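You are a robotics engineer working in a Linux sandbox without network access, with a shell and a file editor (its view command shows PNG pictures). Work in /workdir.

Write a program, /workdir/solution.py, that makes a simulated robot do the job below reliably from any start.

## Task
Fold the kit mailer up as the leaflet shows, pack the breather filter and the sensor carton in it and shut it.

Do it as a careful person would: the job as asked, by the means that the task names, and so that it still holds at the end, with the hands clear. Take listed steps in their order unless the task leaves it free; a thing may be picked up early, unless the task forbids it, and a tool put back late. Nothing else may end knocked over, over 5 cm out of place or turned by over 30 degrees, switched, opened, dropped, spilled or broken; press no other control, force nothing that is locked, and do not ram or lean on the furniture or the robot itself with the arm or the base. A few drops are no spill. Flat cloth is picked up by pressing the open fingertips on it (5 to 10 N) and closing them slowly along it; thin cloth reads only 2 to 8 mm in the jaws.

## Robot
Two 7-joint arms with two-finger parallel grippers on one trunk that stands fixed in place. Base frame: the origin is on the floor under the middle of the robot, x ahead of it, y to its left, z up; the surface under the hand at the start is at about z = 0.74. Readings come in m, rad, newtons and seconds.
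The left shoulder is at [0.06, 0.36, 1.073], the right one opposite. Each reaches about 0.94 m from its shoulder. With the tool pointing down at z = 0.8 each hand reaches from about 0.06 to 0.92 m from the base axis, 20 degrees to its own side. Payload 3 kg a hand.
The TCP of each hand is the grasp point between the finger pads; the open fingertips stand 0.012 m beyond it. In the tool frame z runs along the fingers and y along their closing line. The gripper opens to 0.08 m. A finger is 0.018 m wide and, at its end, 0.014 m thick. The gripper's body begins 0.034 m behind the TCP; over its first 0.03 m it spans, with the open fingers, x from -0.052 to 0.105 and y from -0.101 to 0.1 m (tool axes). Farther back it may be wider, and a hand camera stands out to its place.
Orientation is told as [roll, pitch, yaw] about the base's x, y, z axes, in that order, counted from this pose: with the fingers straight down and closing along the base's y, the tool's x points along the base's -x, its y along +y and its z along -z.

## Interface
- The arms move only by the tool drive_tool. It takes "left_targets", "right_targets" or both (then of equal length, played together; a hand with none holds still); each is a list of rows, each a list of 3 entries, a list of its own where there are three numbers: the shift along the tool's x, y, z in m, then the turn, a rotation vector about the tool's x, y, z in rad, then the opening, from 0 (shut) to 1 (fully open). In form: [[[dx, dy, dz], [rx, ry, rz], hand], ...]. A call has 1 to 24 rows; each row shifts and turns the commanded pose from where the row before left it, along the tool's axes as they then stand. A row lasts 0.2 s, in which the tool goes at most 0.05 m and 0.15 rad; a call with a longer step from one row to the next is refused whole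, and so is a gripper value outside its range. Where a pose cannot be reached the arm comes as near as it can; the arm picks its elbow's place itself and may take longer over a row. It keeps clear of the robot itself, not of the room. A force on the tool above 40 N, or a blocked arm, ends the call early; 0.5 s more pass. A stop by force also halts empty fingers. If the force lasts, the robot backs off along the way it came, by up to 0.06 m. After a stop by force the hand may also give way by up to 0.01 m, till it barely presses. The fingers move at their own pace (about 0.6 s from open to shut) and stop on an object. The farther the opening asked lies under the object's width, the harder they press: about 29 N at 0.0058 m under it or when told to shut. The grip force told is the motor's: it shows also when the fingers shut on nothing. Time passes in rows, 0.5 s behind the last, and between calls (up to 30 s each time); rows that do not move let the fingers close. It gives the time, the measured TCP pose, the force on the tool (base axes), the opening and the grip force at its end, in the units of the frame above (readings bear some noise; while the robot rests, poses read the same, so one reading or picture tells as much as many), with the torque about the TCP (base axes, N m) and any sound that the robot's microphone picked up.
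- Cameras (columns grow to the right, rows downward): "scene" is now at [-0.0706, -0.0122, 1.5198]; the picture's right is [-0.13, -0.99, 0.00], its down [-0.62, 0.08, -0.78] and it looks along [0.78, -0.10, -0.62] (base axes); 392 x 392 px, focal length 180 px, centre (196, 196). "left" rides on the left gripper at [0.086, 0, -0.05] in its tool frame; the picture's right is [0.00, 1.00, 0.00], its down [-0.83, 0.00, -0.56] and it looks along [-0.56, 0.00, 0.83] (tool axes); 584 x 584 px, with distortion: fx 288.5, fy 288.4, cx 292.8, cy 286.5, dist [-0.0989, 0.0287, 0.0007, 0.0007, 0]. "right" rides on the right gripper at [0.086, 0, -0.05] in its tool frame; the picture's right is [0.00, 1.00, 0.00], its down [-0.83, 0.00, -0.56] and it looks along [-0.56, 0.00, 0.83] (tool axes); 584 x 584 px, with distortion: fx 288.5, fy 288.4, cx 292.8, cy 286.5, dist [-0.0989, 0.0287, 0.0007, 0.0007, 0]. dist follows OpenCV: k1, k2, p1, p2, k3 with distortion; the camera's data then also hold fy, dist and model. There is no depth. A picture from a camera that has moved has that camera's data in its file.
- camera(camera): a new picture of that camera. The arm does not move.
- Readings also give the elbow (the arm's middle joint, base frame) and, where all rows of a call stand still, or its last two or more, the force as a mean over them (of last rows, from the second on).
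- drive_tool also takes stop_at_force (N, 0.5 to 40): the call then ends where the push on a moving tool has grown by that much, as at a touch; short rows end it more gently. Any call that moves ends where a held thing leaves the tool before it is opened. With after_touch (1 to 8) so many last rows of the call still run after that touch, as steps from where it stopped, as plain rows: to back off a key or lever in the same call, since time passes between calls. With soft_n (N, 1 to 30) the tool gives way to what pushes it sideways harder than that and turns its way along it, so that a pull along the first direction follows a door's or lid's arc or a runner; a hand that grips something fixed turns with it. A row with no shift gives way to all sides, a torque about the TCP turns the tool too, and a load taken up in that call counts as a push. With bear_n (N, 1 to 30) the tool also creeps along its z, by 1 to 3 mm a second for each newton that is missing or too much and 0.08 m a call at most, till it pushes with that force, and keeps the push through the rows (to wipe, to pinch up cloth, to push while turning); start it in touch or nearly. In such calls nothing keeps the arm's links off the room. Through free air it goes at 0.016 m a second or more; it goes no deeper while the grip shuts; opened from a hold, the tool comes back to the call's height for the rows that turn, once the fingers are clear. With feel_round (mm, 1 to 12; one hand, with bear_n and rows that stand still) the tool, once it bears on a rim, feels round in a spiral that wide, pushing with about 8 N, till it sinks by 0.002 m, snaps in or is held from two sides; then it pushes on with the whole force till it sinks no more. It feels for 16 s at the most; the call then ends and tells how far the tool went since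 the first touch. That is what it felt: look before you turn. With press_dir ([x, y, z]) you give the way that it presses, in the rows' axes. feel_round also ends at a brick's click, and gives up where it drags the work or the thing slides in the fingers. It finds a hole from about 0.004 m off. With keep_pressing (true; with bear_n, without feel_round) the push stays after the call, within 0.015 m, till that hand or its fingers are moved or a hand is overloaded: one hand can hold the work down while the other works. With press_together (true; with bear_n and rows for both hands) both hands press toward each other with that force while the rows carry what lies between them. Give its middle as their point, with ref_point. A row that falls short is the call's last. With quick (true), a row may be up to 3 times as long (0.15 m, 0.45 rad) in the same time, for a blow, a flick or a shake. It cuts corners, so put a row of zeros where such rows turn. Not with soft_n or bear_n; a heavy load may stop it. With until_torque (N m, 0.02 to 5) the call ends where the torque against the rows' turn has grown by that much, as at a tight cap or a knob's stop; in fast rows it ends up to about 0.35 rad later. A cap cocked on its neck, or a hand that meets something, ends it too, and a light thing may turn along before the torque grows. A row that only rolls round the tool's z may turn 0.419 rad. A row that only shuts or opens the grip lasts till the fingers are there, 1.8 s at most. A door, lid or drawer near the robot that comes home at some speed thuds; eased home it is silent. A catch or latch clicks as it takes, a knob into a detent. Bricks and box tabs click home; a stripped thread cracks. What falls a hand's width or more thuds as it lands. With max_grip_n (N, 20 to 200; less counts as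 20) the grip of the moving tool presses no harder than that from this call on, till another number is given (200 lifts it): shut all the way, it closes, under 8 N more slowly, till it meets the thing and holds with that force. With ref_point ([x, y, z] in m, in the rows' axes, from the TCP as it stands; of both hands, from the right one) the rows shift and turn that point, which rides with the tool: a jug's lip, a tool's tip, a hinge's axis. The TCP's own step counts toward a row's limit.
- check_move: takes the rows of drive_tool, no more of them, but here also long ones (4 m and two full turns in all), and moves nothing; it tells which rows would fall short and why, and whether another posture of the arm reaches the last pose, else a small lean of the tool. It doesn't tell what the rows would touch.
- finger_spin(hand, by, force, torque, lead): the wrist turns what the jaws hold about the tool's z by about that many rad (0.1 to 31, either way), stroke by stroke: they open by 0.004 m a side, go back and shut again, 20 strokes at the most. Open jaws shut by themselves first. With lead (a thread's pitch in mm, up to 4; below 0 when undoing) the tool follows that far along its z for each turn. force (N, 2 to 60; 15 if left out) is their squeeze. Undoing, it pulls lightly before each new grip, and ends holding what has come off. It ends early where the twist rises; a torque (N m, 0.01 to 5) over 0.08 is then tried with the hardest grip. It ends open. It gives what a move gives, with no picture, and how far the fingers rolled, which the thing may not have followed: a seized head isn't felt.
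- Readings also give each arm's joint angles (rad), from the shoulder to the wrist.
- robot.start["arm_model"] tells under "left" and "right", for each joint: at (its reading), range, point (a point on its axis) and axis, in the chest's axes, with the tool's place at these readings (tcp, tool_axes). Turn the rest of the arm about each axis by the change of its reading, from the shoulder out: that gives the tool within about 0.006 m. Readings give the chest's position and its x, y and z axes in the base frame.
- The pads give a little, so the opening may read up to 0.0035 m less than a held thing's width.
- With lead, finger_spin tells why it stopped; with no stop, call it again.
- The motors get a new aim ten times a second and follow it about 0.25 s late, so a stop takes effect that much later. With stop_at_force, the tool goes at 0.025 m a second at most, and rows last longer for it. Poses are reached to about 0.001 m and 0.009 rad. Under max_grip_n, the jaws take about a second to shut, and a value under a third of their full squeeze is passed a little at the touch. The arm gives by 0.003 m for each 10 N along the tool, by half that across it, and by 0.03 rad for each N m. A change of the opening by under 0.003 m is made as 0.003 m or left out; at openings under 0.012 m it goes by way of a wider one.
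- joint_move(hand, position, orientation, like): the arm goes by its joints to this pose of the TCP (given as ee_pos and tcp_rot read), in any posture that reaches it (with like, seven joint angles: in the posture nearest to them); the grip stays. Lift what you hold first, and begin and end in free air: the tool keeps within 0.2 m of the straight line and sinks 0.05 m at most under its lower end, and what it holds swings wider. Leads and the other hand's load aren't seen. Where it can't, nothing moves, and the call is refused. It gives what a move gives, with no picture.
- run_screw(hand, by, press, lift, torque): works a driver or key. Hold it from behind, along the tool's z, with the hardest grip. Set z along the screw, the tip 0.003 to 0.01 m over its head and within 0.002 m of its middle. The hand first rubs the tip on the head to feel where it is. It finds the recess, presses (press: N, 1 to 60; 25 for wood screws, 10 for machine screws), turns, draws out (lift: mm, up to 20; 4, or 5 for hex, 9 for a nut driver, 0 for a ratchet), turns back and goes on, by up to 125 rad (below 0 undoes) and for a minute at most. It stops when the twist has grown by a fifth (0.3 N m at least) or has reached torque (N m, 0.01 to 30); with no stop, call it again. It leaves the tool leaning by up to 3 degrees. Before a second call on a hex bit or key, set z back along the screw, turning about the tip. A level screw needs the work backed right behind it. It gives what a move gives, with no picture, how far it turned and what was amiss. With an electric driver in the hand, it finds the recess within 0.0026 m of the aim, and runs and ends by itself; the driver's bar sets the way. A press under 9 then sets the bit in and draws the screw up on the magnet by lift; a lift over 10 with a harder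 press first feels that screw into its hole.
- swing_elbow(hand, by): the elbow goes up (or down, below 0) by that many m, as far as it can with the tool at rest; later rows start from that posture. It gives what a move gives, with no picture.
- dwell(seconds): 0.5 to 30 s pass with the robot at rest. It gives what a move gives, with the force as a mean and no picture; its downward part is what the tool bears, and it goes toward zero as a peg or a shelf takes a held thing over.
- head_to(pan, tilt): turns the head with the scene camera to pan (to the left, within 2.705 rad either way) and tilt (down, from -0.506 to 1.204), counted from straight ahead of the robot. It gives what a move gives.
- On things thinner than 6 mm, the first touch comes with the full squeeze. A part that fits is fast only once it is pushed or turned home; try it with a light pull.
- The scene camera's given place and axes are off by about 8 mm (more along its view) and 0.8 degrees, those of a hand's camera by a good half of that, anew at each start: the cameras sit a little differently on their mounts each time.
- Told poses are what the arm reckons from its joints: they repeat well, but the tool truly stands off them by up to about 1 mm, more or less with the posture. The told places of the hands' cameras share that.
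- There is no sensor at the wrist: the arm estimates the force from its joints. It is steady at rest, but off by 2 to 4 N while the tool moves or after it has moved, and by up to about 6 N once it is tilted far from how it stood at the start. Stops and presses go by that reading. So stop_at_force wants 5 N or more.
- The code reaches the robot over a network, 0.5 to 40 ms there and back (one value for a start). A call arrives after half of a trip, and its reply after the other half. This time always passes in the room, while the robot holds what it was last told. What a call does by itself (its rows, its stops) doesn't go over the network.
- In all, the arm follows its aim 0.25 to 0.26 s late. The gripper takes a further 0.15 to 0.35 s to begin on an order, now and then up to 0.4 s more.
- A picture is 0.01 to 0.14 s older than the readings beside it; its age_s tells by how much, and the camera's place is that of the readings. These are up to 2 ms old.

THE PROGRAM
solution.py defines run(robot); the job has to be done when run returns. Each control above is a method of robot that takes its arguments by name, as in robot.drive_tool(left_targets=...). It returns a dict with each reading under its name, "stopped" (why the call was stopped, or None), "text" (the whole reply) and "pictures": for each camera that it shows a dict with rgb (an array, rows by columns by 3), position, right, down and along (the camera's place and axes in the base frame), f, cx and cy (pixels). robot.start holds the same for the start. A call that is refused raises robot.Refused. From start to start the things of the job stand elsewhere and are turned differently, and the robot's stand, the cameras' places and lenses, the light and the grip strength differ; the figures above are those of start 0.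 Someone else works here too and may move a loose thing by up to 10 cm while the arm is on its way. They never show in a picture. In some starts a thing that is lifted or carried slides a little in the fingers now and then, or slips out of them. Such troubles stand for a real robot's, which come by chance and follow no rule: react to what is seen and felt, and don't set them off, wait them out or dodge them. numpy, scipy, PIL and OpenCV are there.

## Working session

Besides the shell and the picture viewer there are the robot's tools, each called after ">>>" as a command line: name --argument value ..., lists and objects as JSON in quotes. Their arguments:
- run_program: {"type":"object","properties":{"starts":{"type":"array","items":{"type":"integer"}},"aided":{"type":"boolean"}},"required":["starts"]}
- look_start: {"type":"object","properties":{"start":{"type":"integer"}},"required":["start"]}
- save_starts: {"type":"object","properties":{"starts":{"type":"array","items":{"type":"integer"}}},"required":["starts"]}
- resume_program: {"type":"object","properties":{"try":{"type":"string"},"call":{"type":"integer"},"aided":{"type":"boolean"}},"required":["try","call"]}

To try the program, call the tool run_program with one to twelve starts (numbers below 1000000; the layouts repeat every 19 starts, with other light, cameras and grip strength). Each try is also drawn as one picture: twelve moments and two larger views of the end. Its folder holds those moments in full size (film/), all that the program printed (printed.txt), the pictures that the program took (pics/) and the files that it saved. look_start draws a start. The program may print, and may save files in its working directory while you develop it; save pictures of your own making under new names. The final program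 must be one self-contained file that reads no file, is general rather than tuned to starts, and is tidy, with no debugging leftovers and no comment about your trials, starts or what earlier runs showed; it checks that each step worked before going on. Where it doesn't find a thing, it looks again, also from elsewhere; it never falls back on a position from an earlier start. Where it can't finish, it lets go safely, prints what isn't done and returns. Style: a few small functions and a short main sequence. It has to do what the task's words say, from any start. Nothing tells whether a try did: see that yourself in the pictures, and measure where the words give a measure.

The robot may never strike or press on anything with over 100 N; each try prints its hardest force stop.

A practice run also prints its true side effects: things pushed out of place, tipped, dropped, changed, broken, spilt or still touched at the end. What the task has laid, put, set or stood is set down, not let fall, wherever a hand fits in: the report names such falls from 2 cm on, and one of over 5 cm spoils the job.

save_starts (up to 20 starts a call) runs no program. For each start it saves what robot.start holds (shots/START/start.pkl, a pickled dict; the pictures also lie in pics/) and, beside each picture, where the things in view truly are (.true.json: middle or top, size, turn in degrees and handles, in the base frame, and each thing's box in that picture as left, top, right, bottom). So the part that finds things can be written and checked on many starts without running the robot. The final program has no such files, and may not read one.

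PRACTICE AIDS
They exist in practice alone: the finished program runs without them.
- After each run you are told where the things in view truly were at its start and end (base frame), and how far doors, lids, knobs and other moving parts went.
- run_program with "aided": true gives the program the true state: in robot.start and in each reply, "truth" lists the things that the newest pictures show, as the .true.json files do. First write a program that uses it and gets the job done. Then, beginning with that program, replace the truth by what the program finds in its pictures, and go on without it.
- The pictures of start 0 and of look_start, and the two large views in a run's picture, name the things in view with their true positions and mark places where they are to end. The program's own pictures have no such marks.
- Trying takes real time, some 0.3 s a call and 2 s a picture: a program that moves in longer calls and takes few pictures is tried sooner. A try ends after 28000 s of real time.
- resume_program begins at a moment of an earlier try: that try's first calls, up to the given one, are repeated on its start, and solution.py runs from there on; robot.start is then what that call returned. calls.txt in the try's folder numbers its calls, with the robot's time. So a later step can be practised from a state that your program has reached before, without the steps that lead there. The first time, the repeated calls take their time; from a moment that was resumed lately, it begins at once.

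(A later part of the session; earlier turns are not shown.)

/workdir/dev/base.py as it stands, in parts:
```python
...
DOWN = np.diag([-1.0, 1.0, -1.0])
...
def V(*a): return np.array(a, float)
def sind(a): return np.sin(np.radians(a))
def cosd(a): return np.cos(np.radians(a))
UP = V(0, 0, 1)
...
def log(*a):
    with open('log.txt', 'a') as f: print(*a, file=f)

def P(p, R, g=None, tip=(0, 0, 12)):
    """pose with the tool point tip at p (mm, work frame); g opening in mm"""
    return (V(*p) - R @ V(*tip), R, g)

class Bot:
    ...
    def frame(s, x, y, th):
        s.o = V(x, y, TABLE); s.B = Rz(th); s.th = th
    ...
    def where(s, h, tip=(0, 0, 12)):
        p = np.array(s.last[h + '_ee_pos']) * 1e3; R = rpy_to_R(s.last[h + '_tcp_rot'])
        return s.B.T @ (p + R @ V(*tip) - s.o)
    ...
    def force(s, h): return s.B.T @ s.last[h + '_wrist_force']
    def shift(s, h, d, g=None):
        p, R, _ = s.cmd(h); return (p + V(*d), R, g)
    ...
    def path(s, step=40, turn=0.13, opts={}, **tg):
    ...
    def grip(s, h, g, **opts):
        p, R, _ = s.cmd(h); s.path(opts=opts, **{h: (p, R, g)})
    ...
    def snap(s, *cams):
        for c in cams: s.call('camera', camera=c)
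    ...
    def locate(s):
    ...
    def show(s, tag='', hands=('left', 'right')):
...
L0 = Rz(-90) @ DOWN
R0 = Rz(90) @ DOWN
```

```bash
cd /workdir; ls; ls dev runs; cat dev/base.py; echo ------; cat dev/steps.py; echo ------; cat dev/e4.py
```

```text
dev
pics
runs
shots
solution.py
start0
dev:
base.py
e1.py
e2.py
e3.py
e4.py
geo.py
mont.py
steps.py

runs:
002_start0
003_start0
004_start0
005_start0
006_start0
007_start0
008_start0
009_start0
010_start0
011_start0
012_start0
013_start0
014_start0
import numpy as np, cv2
from scipy.spatial.transform import Rotation as Rot

DOWN = np.diag([-1.0, 1.0, -1.0])
TABLE = 740.0
def Rx(a): return Rot.from_euler('x', a, degrees=True).as_matrix()
def Ry(a): return Rot.from_euler('y', a, degrees=True).as_matrix()
def Rz(a): return Rot.from_euler('z', a, degrees=True).as_matrix()
def rpy_to_R(rpy): return Rot.from_euler('xyz', rpy).as_matrix() @ DOWN
def V(*a): return np.array(a, float)
def sind(a): return np.sin(np.radians(a))
def cosd(a): return np.cos(np.radians(a))
UP = V(0, 0, 1)
np.set_printoptions(suppress=True)
def log(*a):
    with open('log.txt', 'a') as f: print(*a, file=f)

def P(p, R, g=None, tip=(0, 0, 12)):
    """pose with the tool point tip at p (mm, work frame); g opening in mm"""
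    return (V(*p) - R @ V(*tip), R, g)

class Bot:
    def __init__(s, robot):
        s.r = robot
        s.last = robot.start
        s.p = {}; s.R = {}; s.g = {}
        s.n = 0
        for h in ('left', 'right'):
            s.sync(h)
            s.g[h] = min(80, s.last[h + '_gripper_width'] * 1e3)
            if s.last[h + '_gripper_force'] > 10: s.g[h] = 0
        s.o = V(0, 0, TABLE); s.B = np.eye(3)
    def call(s, name, **kw):
        s.n += 1
        r = getattr(s.r, name)(**kw)
        s.last = {**s.last, **r}
        return r
    def frame(s, x, y, th):
        s.o = V(x, y, TABLE); s.B = Rz(th); s.th = th
    def sync(s, h):
        s.p[h] = np.array(s.last[h + '_ee_pos']) * 1e3; s.R[h] = rpy_to_R(s.last[h + '_tcp_rot'])
    def where(s, h, tip=(0, 0, 12)):
        p = np.array(s.last[h + '_ee_pos']) * 1e3; R = rpy_to_R(s.last[h + '_tcp_rot'])
        return s.B.T @ (p + R @ V(*tip) - s.o)
    def cmd(s, h):
        return s.B.T @ (s.p[h] - s.o), s.B.T @ s.R[h], s.g[h]
    def force(s, h): return s.B.T @ s.last[h + '_wrist_force']
    def shift(s, h, d, g=None):
        p, R, _ = s.cmd(h); return (p + V(*d), R, g)
    def rows(s, h, p, R, g, n):
        out = []
        p0, R0 = s.p[h], s.R[h]
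        rv = Rot.from_matrix(R0.T @ R).as_rotvec() / n
        Rk = R0
        for k in range(n):
            out.append([(Rk.T @ (p - p0) / n / 1e3).tolist(), rv.tolist(), g / 80])
            Rk = Rk @ Rot.from_rotvec(rv).as_matrix()
        s.p[h], s.R[h], s.g[h] = p, R, g
        return out
    def path(s, step=40, turn=0.13, opts={}, **tg):
        tg = {h: (v if isinstance(v, list) else [v]) for h, v in tg.items()}
        N = max(len(v) for v in tg.values())
        rows = {h + '_targets': [] for h in tg}
        for k in range(N):
            n = 1; T = {}
            for h, v in tg.items():
                p, R, g = v[min(k, len(v) - 1)]
                p, R = s.o + s.B @ p, s.B @ R
                g = s.g[h] if g is None else g
                T[h] = (p, R, g)
                n = max(n, int(np.ceil(np.linalg.norm(p - s.p[h]) / step - 1e-6)), int(np.ceil(Rot.from_matrix(s.R[h].T @ R).magnitude() / turn - 1e-6)))
            for h in T: rows[h + '_targets'] += s.rows(h, *T[h], n)
        n = len(next(iter(rows.values())))
        for i in range(0, n, 24):
            s.call('drive_tool', **{k: v[i:i + 24] for k, v in rows.items()}, **opts)
            notes = [l for l in s.last['text'].split('\n') if not l.startswith(('left_', 'right_', 'clock', 'chest', 'head', 'left joints', 'right joints'))]
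            if notes: log('   !', *notes)
            if s.last['stopped']:
                for h in s.p: s.sync(h)
                return False
        for h in tg:
            e = np.linalg.norm(np.array(s.last[h + '_ee_pos']) * 1e3 - s.p[h])
            if e > 14:
                log('off', h, round(e, 1)); s.sync(h)
        return True
    def grip(s, h, g, **opts):
        p, R, _ = s.cmd(h); s.path(opts=opts, **{h: (p, R, g)})
    def wait(s, t): s.call('dwell', seconds=t)
    def snap(s, *cams):
        for c in cams: s.call('camera', camera=c)
    def things(s):
        T = s.last.get('truth') or []
        if isinstance(T, dict): T = T['things']
        return {t['name']: t for t in T}
    def locate(s):
        T = s.things(); m = T['kit mailer']; th = m['yaw'] + 90
        L = []
        for n, t in T.items():
            k = {'left outer wall': (0, 108.2), 'right outer wall': (0, -108.2), 'back wall': (66.4, 0), 'front wall': (-66.4, 0)}.get(n[11:])
            if k: L.append((V(*k), V(*t['pivot'][:2]) * 1e3))
        L.append((V(0, 0), V(*m['centre'][:2]) * 1e3))
        A = np.array([a for a, _ in L]); W = np.array([w for _, w in L])
        if len(L) > 2:
            a = A - A.mean(0); w = W - W.mean(0)
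            th = np.degrees(np.arctan2((a[:, 0] * w[:, 1] - a[:, 1] * w[:, 0]).sum(), (a * w).sum()))
        c = W.mean(0) - Rz(th)[:2, :2] @ A.mean(0)
        s.frame(*c, th); log('located', c.round(1), round(th, 1))
    def show(s, tag='', hands=('left', 'right')):
        T = s.things()
        ab = lambda n: ''.join(w[0] for w in n.split()[2:]) if n != 'kit mailer lid' else 'lid'
        txt = ' '.join(sorted(f"{ab(n)}={t['now']:.0f}" for n, t in T.items() if 'now' in t and abs(t['now']) > 1.5))
        if 'kit mailer' in T:
            m = T['kit mailer']
            c = s.B.T @ (V(*m['centre']) * 1e3 - s.o)
            txt += f" | {c.round(0)} {m['yaw'] + 90 - s.th:.0f} t{m['tilt']}"
        for h in hands:
            txt += f" | {h[0]} {s.where(h).round(1)} F{s.force(h).round(0)}"
        log(f'{s.n}/{s.last["clock"]:.0f}s', tag, txt)

L0 = Rz(-90) @ DOWN
R0 = Rz(90) @ DOWN
------
def hold(b, h, x, y, R, g, force=18, zc=3.0):
    """press with the lowest corner of the fingers"""
    low = min((R @ V(sx * 9, sy * (g / 2 + 14), 0))[2] for sx in (-1, 1) for sy in (-1, 1))
    b.path(**{h: [P((x, y, 70), R, g), P((x, y, zc + 5 - low), R)]})
    b.path(step=3, **{h: P((x, y, zc - low - 0.38 * force), R)})

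def lift_off(b, h, dz=60):
    b.path(step=15, **{h: b.shift(h, (0, 0, dz))})

def edge_lift(b, h, R, g, tip, hinge, out, r, top, pre=6.0):
    hinge = V(*hinge, 1.5); out = V(*out, 0)
    at = lambda rr, a, dz=0: P(hinge + out * rr * cosd(a) + UP * (rr * sind(a) + dz), R, g, tip)
    b.path(**{h: [at(r + 10, 0, 60), at(r + 10, 0, 8)]})
    b.path(step=3, **{h: at(r + 5, 0, -0.3)})
    f0 = b.force(h)
    rr = r + 2
    while rr > r - 12:
        rr -= 1.5
        b.path(step=1.5, **{h: at(rr, 0, -0.3)})
        if (b.force(h) - f0) @ out > pre: break
    b.show(f'pre {rr - r}')
    for a0 in range(0, top, 15):
        b.path(step=4, **{h: [at(rr - 1, a, -0.3) for a in np.arange(a0 + 3, a0 + 16, 3)]}); b.show(f'a{a0 + 15}', [h])
    return at
------
def run(robot):
    b = Bot(robot); b.snap('scene'); b.locate()
    b.path(left=P((200, 250, 200), L0, 0), right=P((0, -100, 150), R0, 80))
    hold(b, 'right', 30, 0, R0, 80, 10)
    b.frame(470, 20, 0)
    b.path(step=8, right=P((30, 0, -0.8), R0)); b.show('dragged')
    lift_off(b, 'right'); b.snap('scene'); b.locate()
    hold(b, 'right', -35, -50, Ry(-15) @ DOWN, 80, 20)
    b.snap('scene'); b.show('held')
    R = Ry(4) @ L0
    at = edge_lift(b, 'left', R, 70, (0, 35, 12), (259, 10), (1, 0), 56.5, 75)
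    b.snap('scene', 'left')
```

View /workdir/start0/pics/000_scene.png

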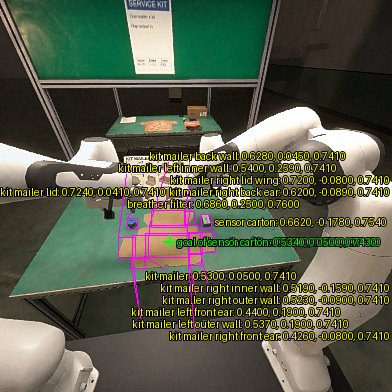

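```bash
cd /workdir; ls pics runs/002_start0 runs/002_start0/pics runs/011_start0 runs/011_start0/pics shots/0 start0 start0/pics; cat dev/geo.py; cat dev/mont.py; cat shots/0/pics/*scene.true.json | head -120
```

```text
pics:

runs/002_start0:
calls.txt
film
film.png
pics
printed.txt
solution.py

runs/002_start0/pics:
000_left.json
000_left.png
000_right.json
000_right.png
000_scene.json
000_scene.png
002_left.json
002_left.png
004_left.json
004_left.png
007_left.json
007_left.png
009_left.json
009_left.png
011_left.json
011_left.png
014_left.json
014_left.png
015_right.json
015_right.png
016_scene.json
016_scene.png

runs/011_start0:
calls.txt
film
film.png
log.txt
pics
printed.txt
solution.py

runs/011_start0/pics:
000_left.json
000_left.png
000_right.json
000_right.png
000_scene.json
000_scene.png
003_scene.json
003_scene.png
030_scene.json
030_scene.png
047_scene.json
047_scene.png

shots/0:
pics
start.pkl

start0:
pics

start0/pics:
000_left.json
000_left.png
000_right.json
000_right.png
000_scene.json
000_scene.png
import json,numpy as np,cv2,glob
from collections import defaultdict
acc=defaultdict(list)
for i in range(19):
    T={}
    for c in ['scene','left','right']:
        for t in json.load(open(f'shots/{i}/pics/000_{c}.true.json'))['things']: T[t['name']]=t
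    m=T['kit mailer']; th=np.radians(m['yaw']+90)
    if 'kit mailer left inner wall' in T and 'kit mailer right inner wall' in T:
        d=np.array(T['kit mailer left inner wall']['centre'])-T['kit mailer right inner wall']['centre']; th=np.arctan2(-d[0],d[1])
    R=np.array([[np.cos(th),-np.sin(th),0],[np.sin(th),np.cos(th),0],[0,0,1]])
    for n,t in T.items():
        if 'pivot' in t:
            acc[n].append(np.r_[R.T@(np.array(t['pivot'])-m['centre']),R.T@(np.array(t['centre'])-m['centre']), R.T@(np.array(t.get('handles',[t['centre']])[0])-m['centre'])])
        elif n not in('kit mailer','breather filter','sensor carton','kit mailer inside'): print(i,t)
for n in sorted(acc): print(n,len(acc[n]),np.round(np.mean(acc[n],0)*1000,1),np.round(np.std(acc[n],0).max()*1000,1))
def proj(c,P):
    Q=P-np.array(c['position']); x=Q@c['right'];y=Q@c['down'];z=Q@c['along']
    x=x/z;y=y/z
    if 'dist' in c:
        k1,k2,p1,p2,k3=c['dist'];r=x*x+y*y;s=1+k1*r+k2*r*r
        x,y=x*s+2*p1*x*y+p2*(r+2*x*x),y*s+p1*(r+2*y*y)+2*p2*x*y
    return c['f']*x+c['cx'],c.get('fy',c['f'])*y+c['cy']
out=[]
for n in ['009_left','011_left','014_left']:
    c=json.load(open(f'runs/002_start0/pics/{n}.json')); im=cv2.imread(f'runs/002_start0/pics/{n}.png')
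    X,Y=np.meshgrid(np.arange(340,-160,-0.5),np.arange(260,-260,-0.5),indexing='ij')
    th=np.radians(-3)
    P=np.stack([0.53+(X*np.cos(th)-Y*np.sin(th))/1e3,0.05+(X*np.sin(th)+Y*np.cos(th))/1e3,0*X+0.743],-1)
    u,v=proj(c,P)
    o=cv2.remap(im,u.astype('f4'),v.astype('f4'),cv2.INTER_CUBIC)
    for x in range(-150,340,50): cv2.line(o,(0,(340-x)*2),(15,(340-x)*2),(0,255,255)); cv2.putText(o,str(x),(16,(340-x)*2+4),0,0.4,(0,255,255))
    for y in range(-250,260,50): cv2.line(o,((260-y)*2,0),((260-y)*2,15),(0,255,255)); cv2.putText(o,str(y),((260-y)*2-10,28),0,0.4,(0,255,255))
    out.append(o)
cv2.imwrite('/tmp/a.png',np.hstack([out[0],out[1][:,:560]]));cv2.imwrite('/tmp/b.png',out[2])
import sys,glob
from PIL import Image, ImageDraw
# usage: mont.py out cols size files...
out,cols,size=sys.argv[1],int(sys.argv[2]),int(sys.argv[3])
fs=sys.argv[4:]
rows=(len(fs)+cols-1)//cols
W=Image.new('RGB',(size*cols,size*rows))
for i,f in enumerate(fs):
    m=Image.open(f).convert('RGB')
    if f.endswith('left.png') or f.endswith('right.png'): m=m.rotate(180)
    m=m.resize((size,size),Image.LANCZOS)
    ImageDraw.Draw(m).text((3,3),f.split('/')[-1],fill=(255,255,0))
    W.paste(m,(i%cols*size,i//cols*size))
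W.save(out)
{"time_s": 0.0, "things": [{"name": "kit mailer", "centre": [0.53, 0.05, 0.741], "size": [0.216, 0.133, 0.003], "yaw": -93.0, "tilt": 0, "foot_top_z": [0.74, 0.743], "box": [145, 233, 189, 257]}, {"name": "breather filter", "centre": [0.686, 0.25, 0.76], "size": [0.048, 0.048, 0.04], "yaw": 163.0, "tilt": 0, "foot_top_z": [0.74, 0.78], "box": [127, 218, 137, 229]}, {"name": "kit mailer inside", "top": [0.534, 0.05, 0.743], "size": [0.172, 0.106], "yaw": -93.0}, {"name": "sensor carton", "centre": [0.662, -0.178, 0.754], "size": [0.08, 0.045, 0.028], "yaw": 0.0, "tilt": 0, "foot_top_z": [0.74, 0.768], "box": [201, 214, 211, 228]}, {"name": "kit mailer right back ear", "centre": [0.62, -0.089, 0.741], "handles": [[0.615, -0.114, 0.741]], "moves": "turns", "axis": [-1.0, 0.05, 0.0], "pivot": [0.623, -0.059, 0.741], "now": 0.0, "shut_open": [90.0, 0.0], "box": [187, 225, 198, 233]}, {"name": "kit mailer right inner wall", "centre": [0.519, -0.159, 0.741], "handles": [[0.518, -0.182, 0.741]], "moves": "turns", "axis": [-1.0, 0.05, 0.0], "pivot": [0.521, -0.128, 0.741], "now": 0.0, "shut_open": [90.0, 0.0], "box": [200, 232, 215, 252]}, {"name": "kit mailer right wall top", "centre": [0.521, -0.124, 0.741], "moves": "turns", "axis": [-1.0, 0.05, 0.0], "pivot": [0.521, -0.121, 0.741], "now": 0.0, "shut_open": [90.0, 0.0]}, {"name": "kit mailer right lid wing", "centre": [0.72, -0.08, 0.741], "handles": [[0.733, -0.103, 0.741]], "moves": "turns", "axis": [-1.0, 0.05, 0.0], "pivot": [0.718, -0.056, 0.741], "now": 0.0, "shut_open": [90.0, 0.0], "box": [184, 211, 194, 225]}, {"name": "kit mailer right outer wall", "centre": [0.523, -0.09, 0.741], "moves": "turns", "axis": [-1.0, 0.05, 0.0], "pivot": [0.524, -0.058, 0.741], "now": 0.0, "shut_open": [90.0, 0.0], "box": [188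, 232, 202, 254]}, {"name": "kit mailer left front ear", "centre": [0.44, 0.19, 0.741], "handles": [[0.445, 0.214, 0.741]], "moves": "turns", "axis": [1.0, -0.05, 0.0], "pivot": [0.436, 0.16, 0.741], "now": -0.0, "shut_open": [90.0, 0.0], "box": [131, 257, 145, 268]}, {"name": "kit mailer left outer wall", "centre": [0.537, 0.19, 0.741], "moves": "turns", "axis": [1.0, -0.05, 0.0], "pivot": [0.535, 0.158, 0.741], "now": 0.0, "shut_open": [90.0, 0.0], "box": [132, 235, 148, 258]}, {"name": "kit mailer left wall top", "centre": [0.538, 0.225, 0.741], "moves": "turns", "axis": [1.0, -0.05, 0.0], "pivot": [0.538, 0.221, 0.741], "now": 0.0, "shut_open": [90.0, 0.0]}, {"name": "kit mailer left inner wall", "centre": [0.54, 0.259, 0.741], "handles": [[0.541, 0.282, 0.741]], "moves": "turns", "axis": [1.0, -0.05, 0.0], "pivot": [0.538, 0.228, 0.741], "now": 0.0, "shut_open": [90.0, 0.0], "box": [118, 237, 135, 258]}, {"name": "kit mailer back wall", "centre": [0.628, 0.045, 0.741], "moves": "turns", "axis": [-0.05, -1.0, 0.0], "pivot": [0.596, 0.047, 0.741], "now": -0.0, "shut_open": [90.0, 0.0], "box": [149, 225, 187, 235]}, {"name": "kit mailer right front ear", "centre": [0.426, -0.08, 0.741], "handles": [[0.429, -0.104, 0.741]], "moves": "turns", "axis": [-1.0, 0.05, 0.0], "pivot": [0.426, -0.05, 0.741], "now": -0.0, "shut_open": [90.0, 0.0], "box": [188, 253, 201, 265]}, {"name": "kit mailer lid", "centre": [0.724, 0.041, 0.741], "moves": "turns", "axis": [-0.05, -1.0, 0.0], "pivot": [0.659, 0.044, 0.741], "now": -0.0, "shut_open": [90.0, 0.0], "box": [151, 210, 185, 227]}]}
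```

```bash
cd /workdir; python3 dev/mont.py /tmp/m.png 2 584 runs/002_start0/pics/004_left.png runs/002_start0/pics/007_left.png runs/002_start0/pics/009_left.png runs/002_start0/pics/015_right.png; cat runs/011_start0/log.txt; cat runs/011_start0/calls.txt | cut -c1-100 | head -60
```

```text
pre -2.5  | box [0. 0. 1.] -93.0 t0 | l [-91.8 179.8   2.4] F[0.3 6.  2.5] | r [-44.2 -20.2   5.3] F[-5.2 -3.2 15.4]
down  | box [0. 0. 1.] -93.0 t0 | l [-91.7 179.8   2.1] F[-1.2  7.2  7.2]
a3 lfe=1 | box [0. 0. 1.] -93.0 t0 | l [-92.3 179.1   3.2] F[0.4 7.3 0.1]
a8 lfe=6 | box [0. 0. 1.] -93.0 t0 | l [-92.  178.4   8.1] F[-1.2  7.8  0.1]
a15 lfe=12 | box [0. 0. 1.] -93.0 t0 | l [-92.2 177.1  15.6] F[1.1 7.3 0.2]
a25 lfe=22 | box [0. 0. 1.] -93.0 t0 | l [-92.2 173.7  25.6] F[-0.7  7.2  1.5]
a35 lfe=32 | box [0. 0. 1.] -93.0 t0 | l [-92.  169.   34.6] F[-0.8  8.2  3.7]
a45 lfe=42 | box [0. 0. 1.] -93.0 t0 | l [-92.2 162.8  42.9] F[-1.6  9.2  6.1]
a55 lfe=53 | box [0. 0. 1.] -93.0 t0 | l [-91.9 153.8  51.1] F[-1.8  6.8  7.1]
a65 lfe=62 | box [0. 0. 1.] -93.0 t0 | l [-91.9 144.8  56.4] F[-4.3  7.4  8.8]
a75 lfe=73 | box [0. 0. 1.] -93.0 t0 | l [-92.  134.3  60.8] F[-3.8  4.2 10. ]
90 lfe=89 | box [0. 0. 1.] -93.0 t0 | l [-92.  117.1  62.5] F[-7.5  0.6 27.4]
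free lfe=42 | box [0. 0. 1.] -93.0 t0
pre 0.5 lfe=42 | box [5. 4. 1.] -93.0 t0 | l [ -0.4 255.2   2.5] F[-0.8  4.2 -0.1] | r [ 1.6 30.1  5.1] F[-3.7 -3.2 14.7]
down lfe=42 | box [5. 4. 1.] -93.0 t0 | l [ -0.2 255.1   2.3] F[-1.   4.5  4.4]
a2 lfe=42 liw=1 lwt=1 | box [5. 4. 1.] -93.0 t0 | l [ -0.2 255.1   6. ] F[0.6 6.  0.3]
a4 lfe=42 liw=2 low=2 lwt=2 | box [5. 4. 1.] -93.0 t0 | l [ -0.1 254.6  10.6] F[ 1.3  5.  -0.2]
a8 lfe=42 liw=5 low=2 lwt=5 | box [5. 4. 1.] -93.0 t0 | l [ -0.2 253.4  18.9] F[0.9 5.6 0. ]
a12 lfe=42 liw=7 low=4 lwt=7 | box [5. 4. 1.] -93.0 t0 | l [ -0.3 251.3  28.3] F[0.8 3.3 0.9]
a16 lfe=42 liw=8 low=8 lwt=8 | box [5. 4. 1.] -93.0 t0 | l [ -0.3 249.2  37.2] F[1.  2.8 0.7]
a22 lfe=42 liw=9 low=13 lwt=10 | box [5. 4. 1.] -93.0 t0 | l [ -0.3 244.2  50.6] F[ 1.3  2.  -0.3]
a30 lfe=42 low=2 | box [5. 4. 1.] -93.0 t0 | l [ -0.6 235.   66.1] F[ 1.  -0.5 -1. ]
a40 lfe=42 low=2 | box [5. 4. 1.] -93.0 t0 | l [ -0.3 221.9  84.4] F[ 0.4 -0.6  0. ]
free lfe=42 low=2 | box [5. 4. 1.] -93.0 t0
1 2.9 s drive_tool
2 4.0 s drive_tool
3 4.0 s camera
4 6.8 s drive_tool
5 7.8 s drive_tool
6 9.3 s drive_tool
7 11.1 s drive_tool
8 11.9 s drive_tool
9 12.8 s drive_tool
10 13.9 s drive_tool
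11 14.9 s drive_tool
12 15.8 s drive_tool
13 16.9 s drive_tool
14 18.2 s drive_tool
15 19.5 s drive_tool
16 20.8 s drive_tool
17 22.1 s drive_tool
18 23.4 s drive_tool
19 24.7 s drive_tool
20 26.0 s drive_tool
21 28.1 s drive_tool
22 29.4 s drive_tool
23 30.1 s drive_tool
24 32.8 s drive_tool
25 32.8 s camera
26 33.7 s drive_tool
27 35.2 s drive_tool
28 36.9 s drive_tool
29 38.0 s drive_tool
30 38.9 s drive_tool
31 39.8 s drive_tool
32 41.1 s drive_tool
33 42.4 s drive_tool
34 43.7 s drive_tool
35 45.2 s drive_tool
36 47.1 s drive_tool
37 49.2 s drive_tool
38 50.9 s drive_tool
39 50.9 s camera
```

View /tmp/m.png

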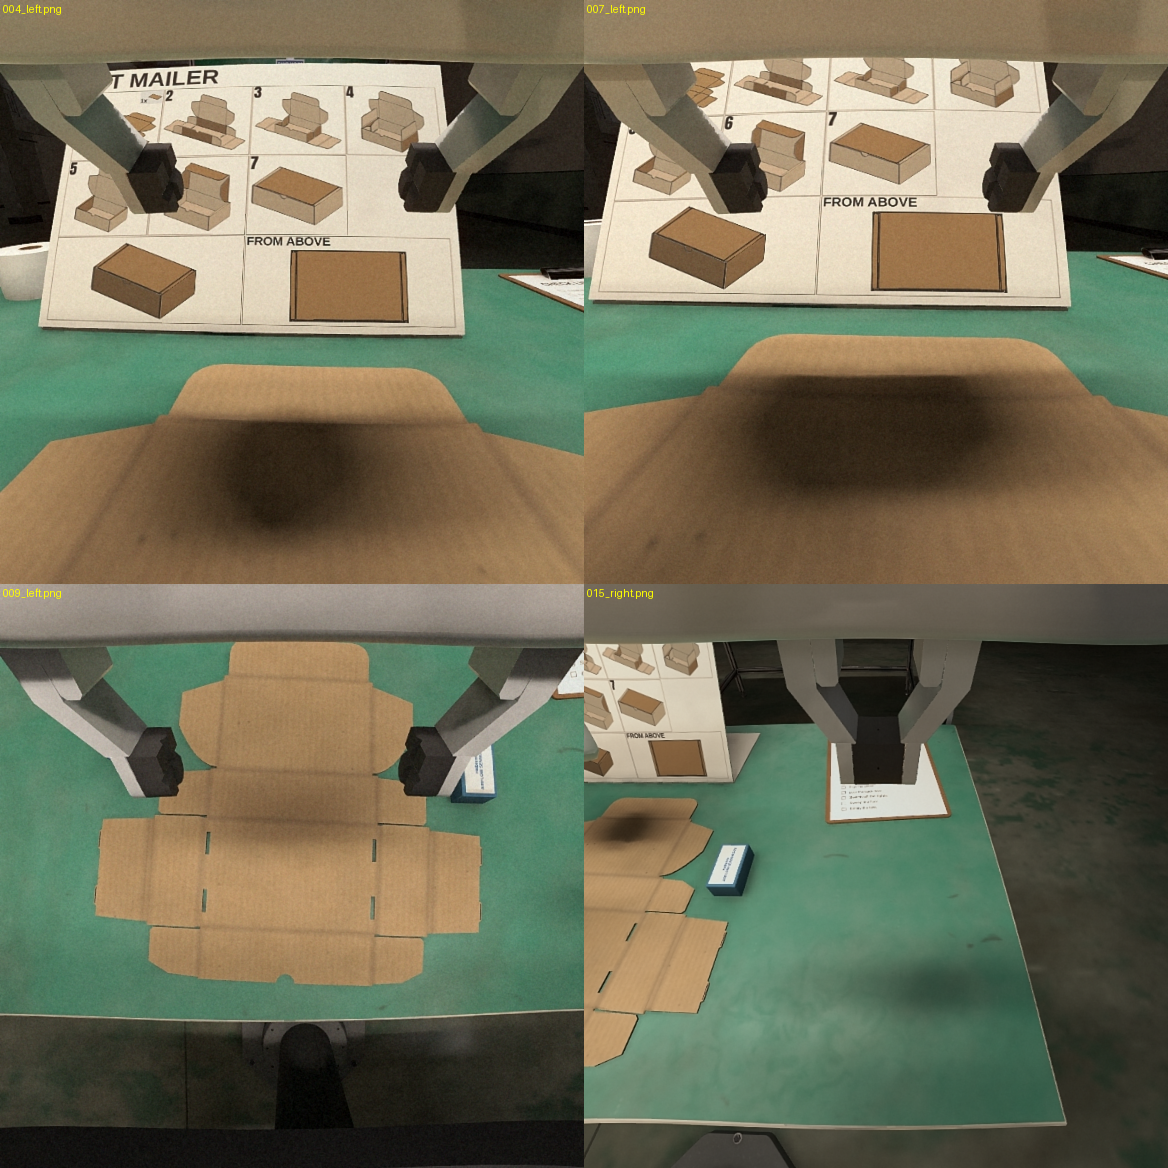

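```bash
cd /workdir; python3 - <<'E'
import json
for i in range(19):
    T={}
    for c in ['scene','left','right']:
        for t in json.load(open(f'shots/{i}/pics/000_{c}.true.json'))['things']: T[t['name']]=t
    m=T['kit mailer'];f=T.get('breather filter',{});c=T.get('sensor carton',{})
    print(i,m['centre'],m['size'],(m['yaw']+90+180)%360-180,f.get('centre'),f.get('size'),c.get('centre'),c.get('size'),c.get('yaw'))
E
cat > dev/steps.py <<'E'
def hold(b, h, x, y, R, g, force=18, zc=3.0):
    """press with the lowest corner of the fingers"""
    low = min((R @ V(sx * 9, sy * (g / 2 + 14), 0))[2] for sx in (-1, 1) for sy in (-1, 1))
    b.path(**{h: [P((x, y, 70), R, g), P((x, y, zc + 5 - low), R)]})
    b.path(step=3, **{h: P((x, y, zc - low - 0.38 * force), R)})

def lift_off(b, h, dz=60):
    b.path(step=15, **{h: b.shift(h, (0, 0, dz))})

def arc(hinge, out, r, a):
    return V(*hinge, 1.5) + V(*out, 0) * r * cosd(a) + UP * r * sind(a)

def edge_lift(b, h, R, hinge, out, r, top, pre=6.0):
    o3 = V(*out, 0)
    tip = (0, -14 * np.sign(R[:, 1] @ o3), 12)
    at = lambda rr, a, dz=0: P(arc(hinge, out, rr, a) + UP * (dz - 1.5), R, 0, tip)
    b.path(**{h: [at(r + 8, 0, 60), at(r + 8, 0, 8)]})
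    b.path(step=3, **{h: at(r + 8, 0, -2)})
    z = b.where(h)[2] + 0.5
    b.show('table', [h])
    b.path(step=3, **{h: at(r + 8, 0, z)})
    b.path(step=3, **{h: at(r + 4, 0, z)})
    f0 = b.force(h)
    rr = r + 2
    while rr > r - 14:
        rr -= 1.5
        b.path(step=1.5, **{h: at(rr, 0, z)})
        b.show(f'  in {rr - r}', [h])
        if (b.force(h) - f0) @ o3 > pre: break
    for a0 in range(0, top, 15):
        b.path(step=4, **{h: [at(rr - 1, a, z) for a in np.arange(a0 + 3, a0 + 16, 3)]}); b.show(f'a{a0 + 15}', [h])
    b.path(**{h: b.shift(h, o3 * 40)}); b.show('free', [h])

def catch(b, h, R, hinge, out, r, a0, depth=22, lean=0):
    """raise a flap that rests near a0 with the outer pad, and pinch it"""
    o3 = V(*out, 0); s = np.sign(R[:, 1] @ o3)
    pad = lambda p, g: P(p, R, g, (0, s * g / 2, 12))
    e = arc(hinge, out, r, a0)
    start = arc(hinge, out, r + 8, 0)
    b.path(**{h: [pad(start + UP * 75, 80), pad(start + UP * 6, 80)]})
    pts = []
    for a in np.arange(a0, 90.1, 5):
        p = arc(hinge, out, r, a) + o3 * 1.5 * sind(a)
        p[2] = max(7.5, p[2] - depth)
        pts.append(pad(p, 80 if a < 50 else 80 - (a - 50) * 1.5))
    b.path(step=8, **{h: pts}); b.show('up', [h])
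    top = arc(hinge, out, r - depth, 90)
    b.path(step=3, **{h: P(top, R, 0)})
    b.grip(h, 0); b.show('pinched'); log(b.last[h + '_gripper_width'], b.last[h + '_gripper_force'])
E
cat > dev/e5.py <<'E'
def run(robot):
    b = Bot(robot); b.snap('scene'); b.locate()
    b.path(left=P((200, 250, 200), L0, 0), right=P((0, -100, 150), R0, 80))
    hold(b, 'right', 10, 0, R0, 80, 20)
    b.frame(450, 0, 0)
    b.path(step=5, right=P((10, 0, 3 - 7.6), R0)); b.show('dragged')
    lift_off(b, 'right'); b.snap('scene'); b.locate()
    hold(b, 'right', -30, -50, DOWN, 80, 22)
    b.snap('scene'); b.show('held')
    edge_lift(b, 'left', L0, (259, 20), (1, 0), 56.5, 60)
    b.snap('scene')
    catch(b, 'left', L0, (259, 40), (1, 0), 56.5, 20)
    b.snap('scene')
E
cat dev/base.py dev/steps.py dev/e5.py > solution.py
```

```text
0 [0.53, 0.05, 0.741] [0.216, 0.133, 0.003] -3.0 [0.686, 0.25, 0.76] [0.048, 0.048, 0.04] [0.662, -0.178, 0.754] [0.08, 0.045, 0.028] 0.0
1 [0.424, 0.019, 0.741] [0.216, 0.133, 0.003] 12.0 [0.539, 0.289, 0.76] [0.048, 0.048, 0.04] [0.723, -0.167, 0.754] [0.08, 0.045, 0.028] -176.0
2 [0.422, -0.05, 0.741] [0.216, 0.133, 0.003] 21.0 [0.649, 0.281, 0.76] [0.048, 0.048, 0.04] [0.664, -0.278, 0.754] [0.08, 0.045, 0.028] 23.0
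3 [0.417, -0.046, 0.741] [0.216, 0.133, 0.003] -7.0 [0.649, 0.157, 0.76] [0.048, 0.048, 0.04] [0.486, -0.415, 0.754] [0.08, 0.045, 0.028] 47.0
4 [0.513, -0.064, 0.741] [0.216, 0.133, 0.003] 32.0 [0.636, 0.248, 0.76] [0.048, 0.048, 0.04] [0.784, -0.176, 0.754] [0.08, 0.045, 0.028] 113.0
5 [0.453, -0.042, 0.741] [0.216, 0.133, 0.003] -5.0 [0.624, 0.299, 0.76] [0.048, 0.048, 0.04] [0.549, -0.281, 0.754] [0.08, 0.045, 0.028] -116.0
6 [0.438, 0.148, 0.741] [0.216, 0.133, 0.003] -26.0 [0.688, 0.268, 0.76] [0.048, 0.048, 0.04] [0.671, -0.141, 0.754] [0.08, 0.045, 0.028] 105.0
7 [0.393, 0.014, 0.741] [0.216, 0.133, 0.003] -28.0 [0.605, 0.224, 0.76] [0.048, 0.048, 0.04] [0.591, -0.316, 0.754] [0.08, 0.045, 0.028] -40.0
8 [0.444, -0.102, 0.741] [0.216, 0.133, 0.003] -33.0 [0.569, 0.263, 0.76] [0.048, 0.048, 0.04] [0.569, -0.448, 0.754] [0.08, 0.045, 0.028] -150.0
9 [0.428, 0.02, 0.741] [0.216, 0.133, 0.003] 3.0 [0.614, 0.255, 0.76] [0.048, 0.048, 0.04] [0.775, -0.148, 0.754] [0.08, 0.045, 0.028] 47.0
10 [0.532, 0.044, 0.741] [0.216, 0.133, 0.003] -179.0 [0.748, 0.299, 0.76] [0.048, 0.048, 0.04] [0.458, -0.287, 0.754] [0.08, 0.045, 0.028] 132.0
11 [0.53, 0.099, 0.741] [0.216, 0.133, 0.003] -22.0 [0.633, 0.46, 0.76] [0.048, 0.048, 0.04] [0.605, -0.182, 0.754] [0.08, 0.045, 0.028] -158.0
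12 [0.465, -0.019, 0.741] [0.216, 0.133, 0.003] -28.0 [0.603, 0.263, 0.76] [0.048, 0.048, 0.04] [0.508, -0.367, 0.754] [0.08, 0.045, 0.028] 5.0
13 [0.535, 0.051, 0.741] [0.216, 0.133, 0.003] 30.0 [0.862, 0.405, 0.76] [0.048, 0.048, 0.04] [0.811, -0.165, 0.754] [0.08, 0.045, 0.028] -27.0
14 [0.463, -0.07, 0.741] [0.216, 0.133, 0.003] 5.0 [0.706, 0.189, 0.76] [0.048, 0.048, 0.04] [0.609, -0.325, 0.754] [0.08, 0.045, 0.028] -123.0
15 [0.517, -0.018, 0.741] [0.216, 0.133, 0.003] 12.0 [0.718, 0.256, 0.76] [0.048, 0.048, 0.04] [0.71, -0.196, 0.754] [0.08, 0.045, 0.028] 59.0
16 [0.556, 0.07, 0.741] [0.216, 0.133, 0.003] 9.0 [0.684, 0.32, 0.76] [0.048, 0.048, 0.04] [0.723, -0.152, 0.754] [0.08, 0.045, 0.028] -150.0
17 [0.47, -0.099, 0.741] [0.216, 0.133, 0.003] 125.0 [0.738, 0.15, 0.76] [0.048, 0.048, 0.04] [0.493, -0.381, 0.754] [0.08, 0.045, 0.028] 135.0
18 [0.498, 0.097, 0.741] [0.216, 0.133, 0.003] 36.0 [0.825, 0.341, 0.76] [0.048, 0.048, 0.04] [0.704, -0.174, 0.754] [0.08, 0.045, 0.028] 171.0
```

>>> run_program --starts '[0]' --aided true

```text
start 0: the program ran to its end; ended at 47 s after 37 calls; force stops 0; side effects: sk box is still touched; picture: runs/015_start0/film.png
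truly, at the start (base frame, m): kit mailer middle [0.53, 0.05, 0.741], turned -93.0 degrees; breather filter middle [0.686, 0.25, 0.76], turned 163.0 degrees; kit mailer inside top [0.534, 0.05, 0.743], turned -93.0 degrees; sensor carton middle [0.662, -0.178, 0.754], turned 0.0 degrees; kit mailer right back ear middle [0.62, -0.089, 0.741], turned to 0.0 degrees (shut 90.0, open 0.0); kit mailer right inner wall middle [0.519, -0.159, 0.741], turned to 0.0 degrees (shut 90.0, open 0.0); kit mailer right wall top middle [0.521, -0.124, 0.741], turned to 0.0 degrees (shut 90.0, open 0.0); kit mailer right lid wing middle [0.72, -0.08, 0.741], turned to 0.0 degrees (shut 90.0, open 0.0); kit mailer right outer wall middle [0.523, -0.09, 0.741], turned to 0.0 degrees (shut 90.0, open 0.0); kit mailer left front ear middle [0.44, 0.19, 0.741], turned to -0.0 degrees (shut 90.0, open 0.0); kit mailer left outer wall middle [0.537, 0.19, 0.741], turned to 0.0 degrees (shut 90.0, open 0.0); kit mailer left wall top middle [0.538, 0.225, 0.741], turned to 0.0 degrees (shut 90.0, open 0.0); kit mailer left inner wall middle [0.54, 0.259, 0.741], turned to 0.0 degrees (shut 90.0, open 0.0); kit mailer back wall middle [0.628, 0.045, 0.741], turned to -0.0 degrees (shut 90.0, open 0.0); kit mailer right front ear middle [0.426, -0.08, 0.741], turned to -0.0 degrees (shut 90.0, open 0.0); kit mailer lid middle [0.724, 0.041, 0.741], turned to -0.0 degrees (shut 90.0, open 0.0)
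truly, at the end (base frame, m): kit mailer middle [0.473, 0.01, 0.741], turned -90.0 degrees; breather filter middle [0.686, 0.25, 0.76], turned 163.0 degrees; kit mailer inside top [0.477, 0.01, 0.743], turned -90.0 degrees; sensor carton middle [0.662, -0.178, 0.754], turned 0.0 degrees; kit mailer tuck flap middle [0.76, 0.009, 0.741], turned to 0.0 degrees (shut 90.0, open 0.0); kit mailer front wall middle [0.375, 0.01, 0.742], turned to 0.0 degrees (shut 90.0, open 0.0); kit mailer lid middle [0.668, 0.009, 0.741], turned to 0.0 degrees (shut 90.0, open 0.0); kit mailer right outer wall middle [0.473, -0.13, 0.741], turned to 0.0 degrees (shut 90.0, open 0.0); kit mailer left lid wing middle [0.669, 0.13, 0.742], turned to 0.0 degrees (shut 90.0, open 0.0); kit mailer right front ear middle [0.376, -0.125, 0.742], turned to 0.0 degrees (shut 90.0, open 0.0); kit mailer right wall top middle [0.473, -0.165, 0.742], turned to -0.0 degrees (shut 90.0, open 0.0); kit mailer back wall middle [0.571, 0.009, 0.741], turned to -0.0 degrees (shut 90.0, open 0.0); kit mailer right back ear middle [0.57, -0.125, 0.742], turned to 0.0 degrees (shut 90.0, open 0.0); kit mailer right inner wall middle [0.473, -0.2, 0.742], turned to -0.0 degrees (shut 90.0, open 0.0); kit mailer left back ear middle [0.57, 0.144, 0.742], turned to 0.0 degrees (shut 90.0, open 0.0); kit mailer right lid wing middle [0.669, -0.111, 0.742], turned to 0.0 degrees (shut 90.0, open 0.0)
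truly, parts that move: kit mailer right back ear turns from 90 (shut) to 0 (open) degrees: 0 at the start, 0 to 0 on the way, 0 at the end; kit mailer right inner wall turns from 90 (shut) to 0 (open) degrees: 0 at the start, 0 to 0 on the way, -0 at the end; kit mailer right wall top turns from 90 (shut) to 0 (open) degrees: 0 at the start, 0 to 0 on the way, -0 at the end; kit mailer right lid wing turns from 90 (shut) to 0 (open) degrees: 0 at the start, 0 to 0 on the way, 0 at the end; kit mailer right outer wall turns from 90 (shut) to 0 (open) degrees: 0 at the start, 0 to 0 on the way, 0 at the end; kit mailer left front ear turns from 90 (shut) to 0 (open) degrees: -0 at the start, -0 to -0 on the way, 0 at the end; kit mailer left outer wall turns from 90 (shut) to 0 (open) degrees: 0 at the start, 0 to 0 on the way, 0 at the end; kit mailer left wall top turns from 90 (shut) to 0 (open) degrees: 0 at the start, 0 to 0 on the way, -0 at the end
```

```bash
cd /workdir; cat $(ls -d runs/* | tail -1)/log.txt
```

```text
located [529.7  50.1] -2.9
5/11s dragged  | [24. 10.  1.] 0 t0 | l [291.6 290.  199.6] F[-0. -1. -0.] | r [13.8  3.3  3.2] F[ 4.  2. 15.]
located [472.8   9. ] 0.0
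10/17s held  | [0. 0. 1.] 0 t0 | l [268.5 280.9 199.9] F[-0. -1. -1.] | r [-29.5 -49.    3.4] F[-6. -5. 22.]
   ! left hand out of reach, approached as far as the arm can: row 8 (row 8: the arm is stretched; short by 0.024 m and 0.0 rad)
off left 66.1
   ! left hand out of reach, approached as far as the arm can: row 4 (row 4: the arm is stretched; short by 0.004 m and 0.0 rad)
off left 62.4
13/22s table  | [0. 0. 1.] 0 t0 | l [329.   38.5  57. ] F[ 0. -1. -0.]
   ! left hand out of reach, approached as far as the arm can: row 1 (row 1: the arm is stretched; short by 0.004 m and 0.0 rad)
off left 20.4
   ! left hand out of reach, approached as far as the arm can: row 2 (row 2: the arm is stretched; short by 0.004 m and 0.0 rad)
off left 17.5
   ! left hand out of reach, approached as far as the arm can: row 6 (row 6: the arm is stretched; short by 0.003 m and 0.0 rad)
16/25s   in 0.5  | [0. 0. 1.] 0 t0 | l [326.5  29.9  57.6] F[-1.  0. -1.]
17/26s   in -1.0  | [0. 0. 1.] 0 t0 | l [324.9  30.2  57. ] F[ 0. -0. -1.]
18/26s   in -2.5  | [0. 0. 1.] 0 t0 | l [323.8  30.   58.2] F[ 1.  1. -1.]
19/27s   in -4.0  | [0. 0. 1.] 0 t0 | l [322.3  30.2  57.4] F[ 0. -0. -1.]
20/28s   in -5.5  | [0. 0. 1.] 0 t0 | l [321.   30.2  57.5] F[ 0. -0.  0.]
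21/29s   in -7.0  | [0. 0. 1.] 0 t0 | l [319.7  30.1  58.2] F[ 0. -0.  0.]
22/29s   in -8.5  | [0. 0. 1.] 0 t0 | l [317.8  30.4  57.6] F[ 1. -0.  0.]
23/30s   in -10.0  | [0. 0. 1.] 0 t0 | l [316.5  30.3  57.7] F[ 1. -0. -0.]
24/31s   in -11.5  | [0. 0. 1.] 0 t0 | l [314.2  30.7  57.1] F[ 1. -0. -1.]
25/32s   in -13.0  | [0. 0. 1.] 0 t0 | l [313.2  30.4  57.7] F[ 1. -0. -0.]
26/32s   in -14.5  | [0. 0. 1.] 0 t0 | l [311.8  30.6  57.9] F[ 1. -0.  0.]
27/34s a15  | [0. 0. 1.] 0 t0 | l [310.   30.6  67.9] F[-0.  0. -1.]
28/35s a30  | [0. 0. 1.] 0 t0 | l [305.4  30.5  77.6] F[ 1. -1. -0.]
29/37s a45  | [0. 0. 1.] 0 t0 | l [298.7  30.   86.8] F[ 0. -0.  0.]
30/38s a60  | [0. 0. 1.] 0 t0 | l [290.   30.6  92.9] F[ 0.  0. -0.]
31/40s free  | [0. 0. 1.] 0 t0 | l [329.   30.8  92.6] F[ 0. -1. -0.]
34/45s up  | [0. 1. 1.] 0 t0 | l [247.5  50.9  35.1] F[ 0. -0.  0.]
36/47s pinched  | [0. 1. 1.] 0 t0 | l [255.9  50.5  34.9] F[-0. -1. -1.] | r [-29.1 -48.8   3.4] F[-5. -4. 21.]
0.0 22.2
```

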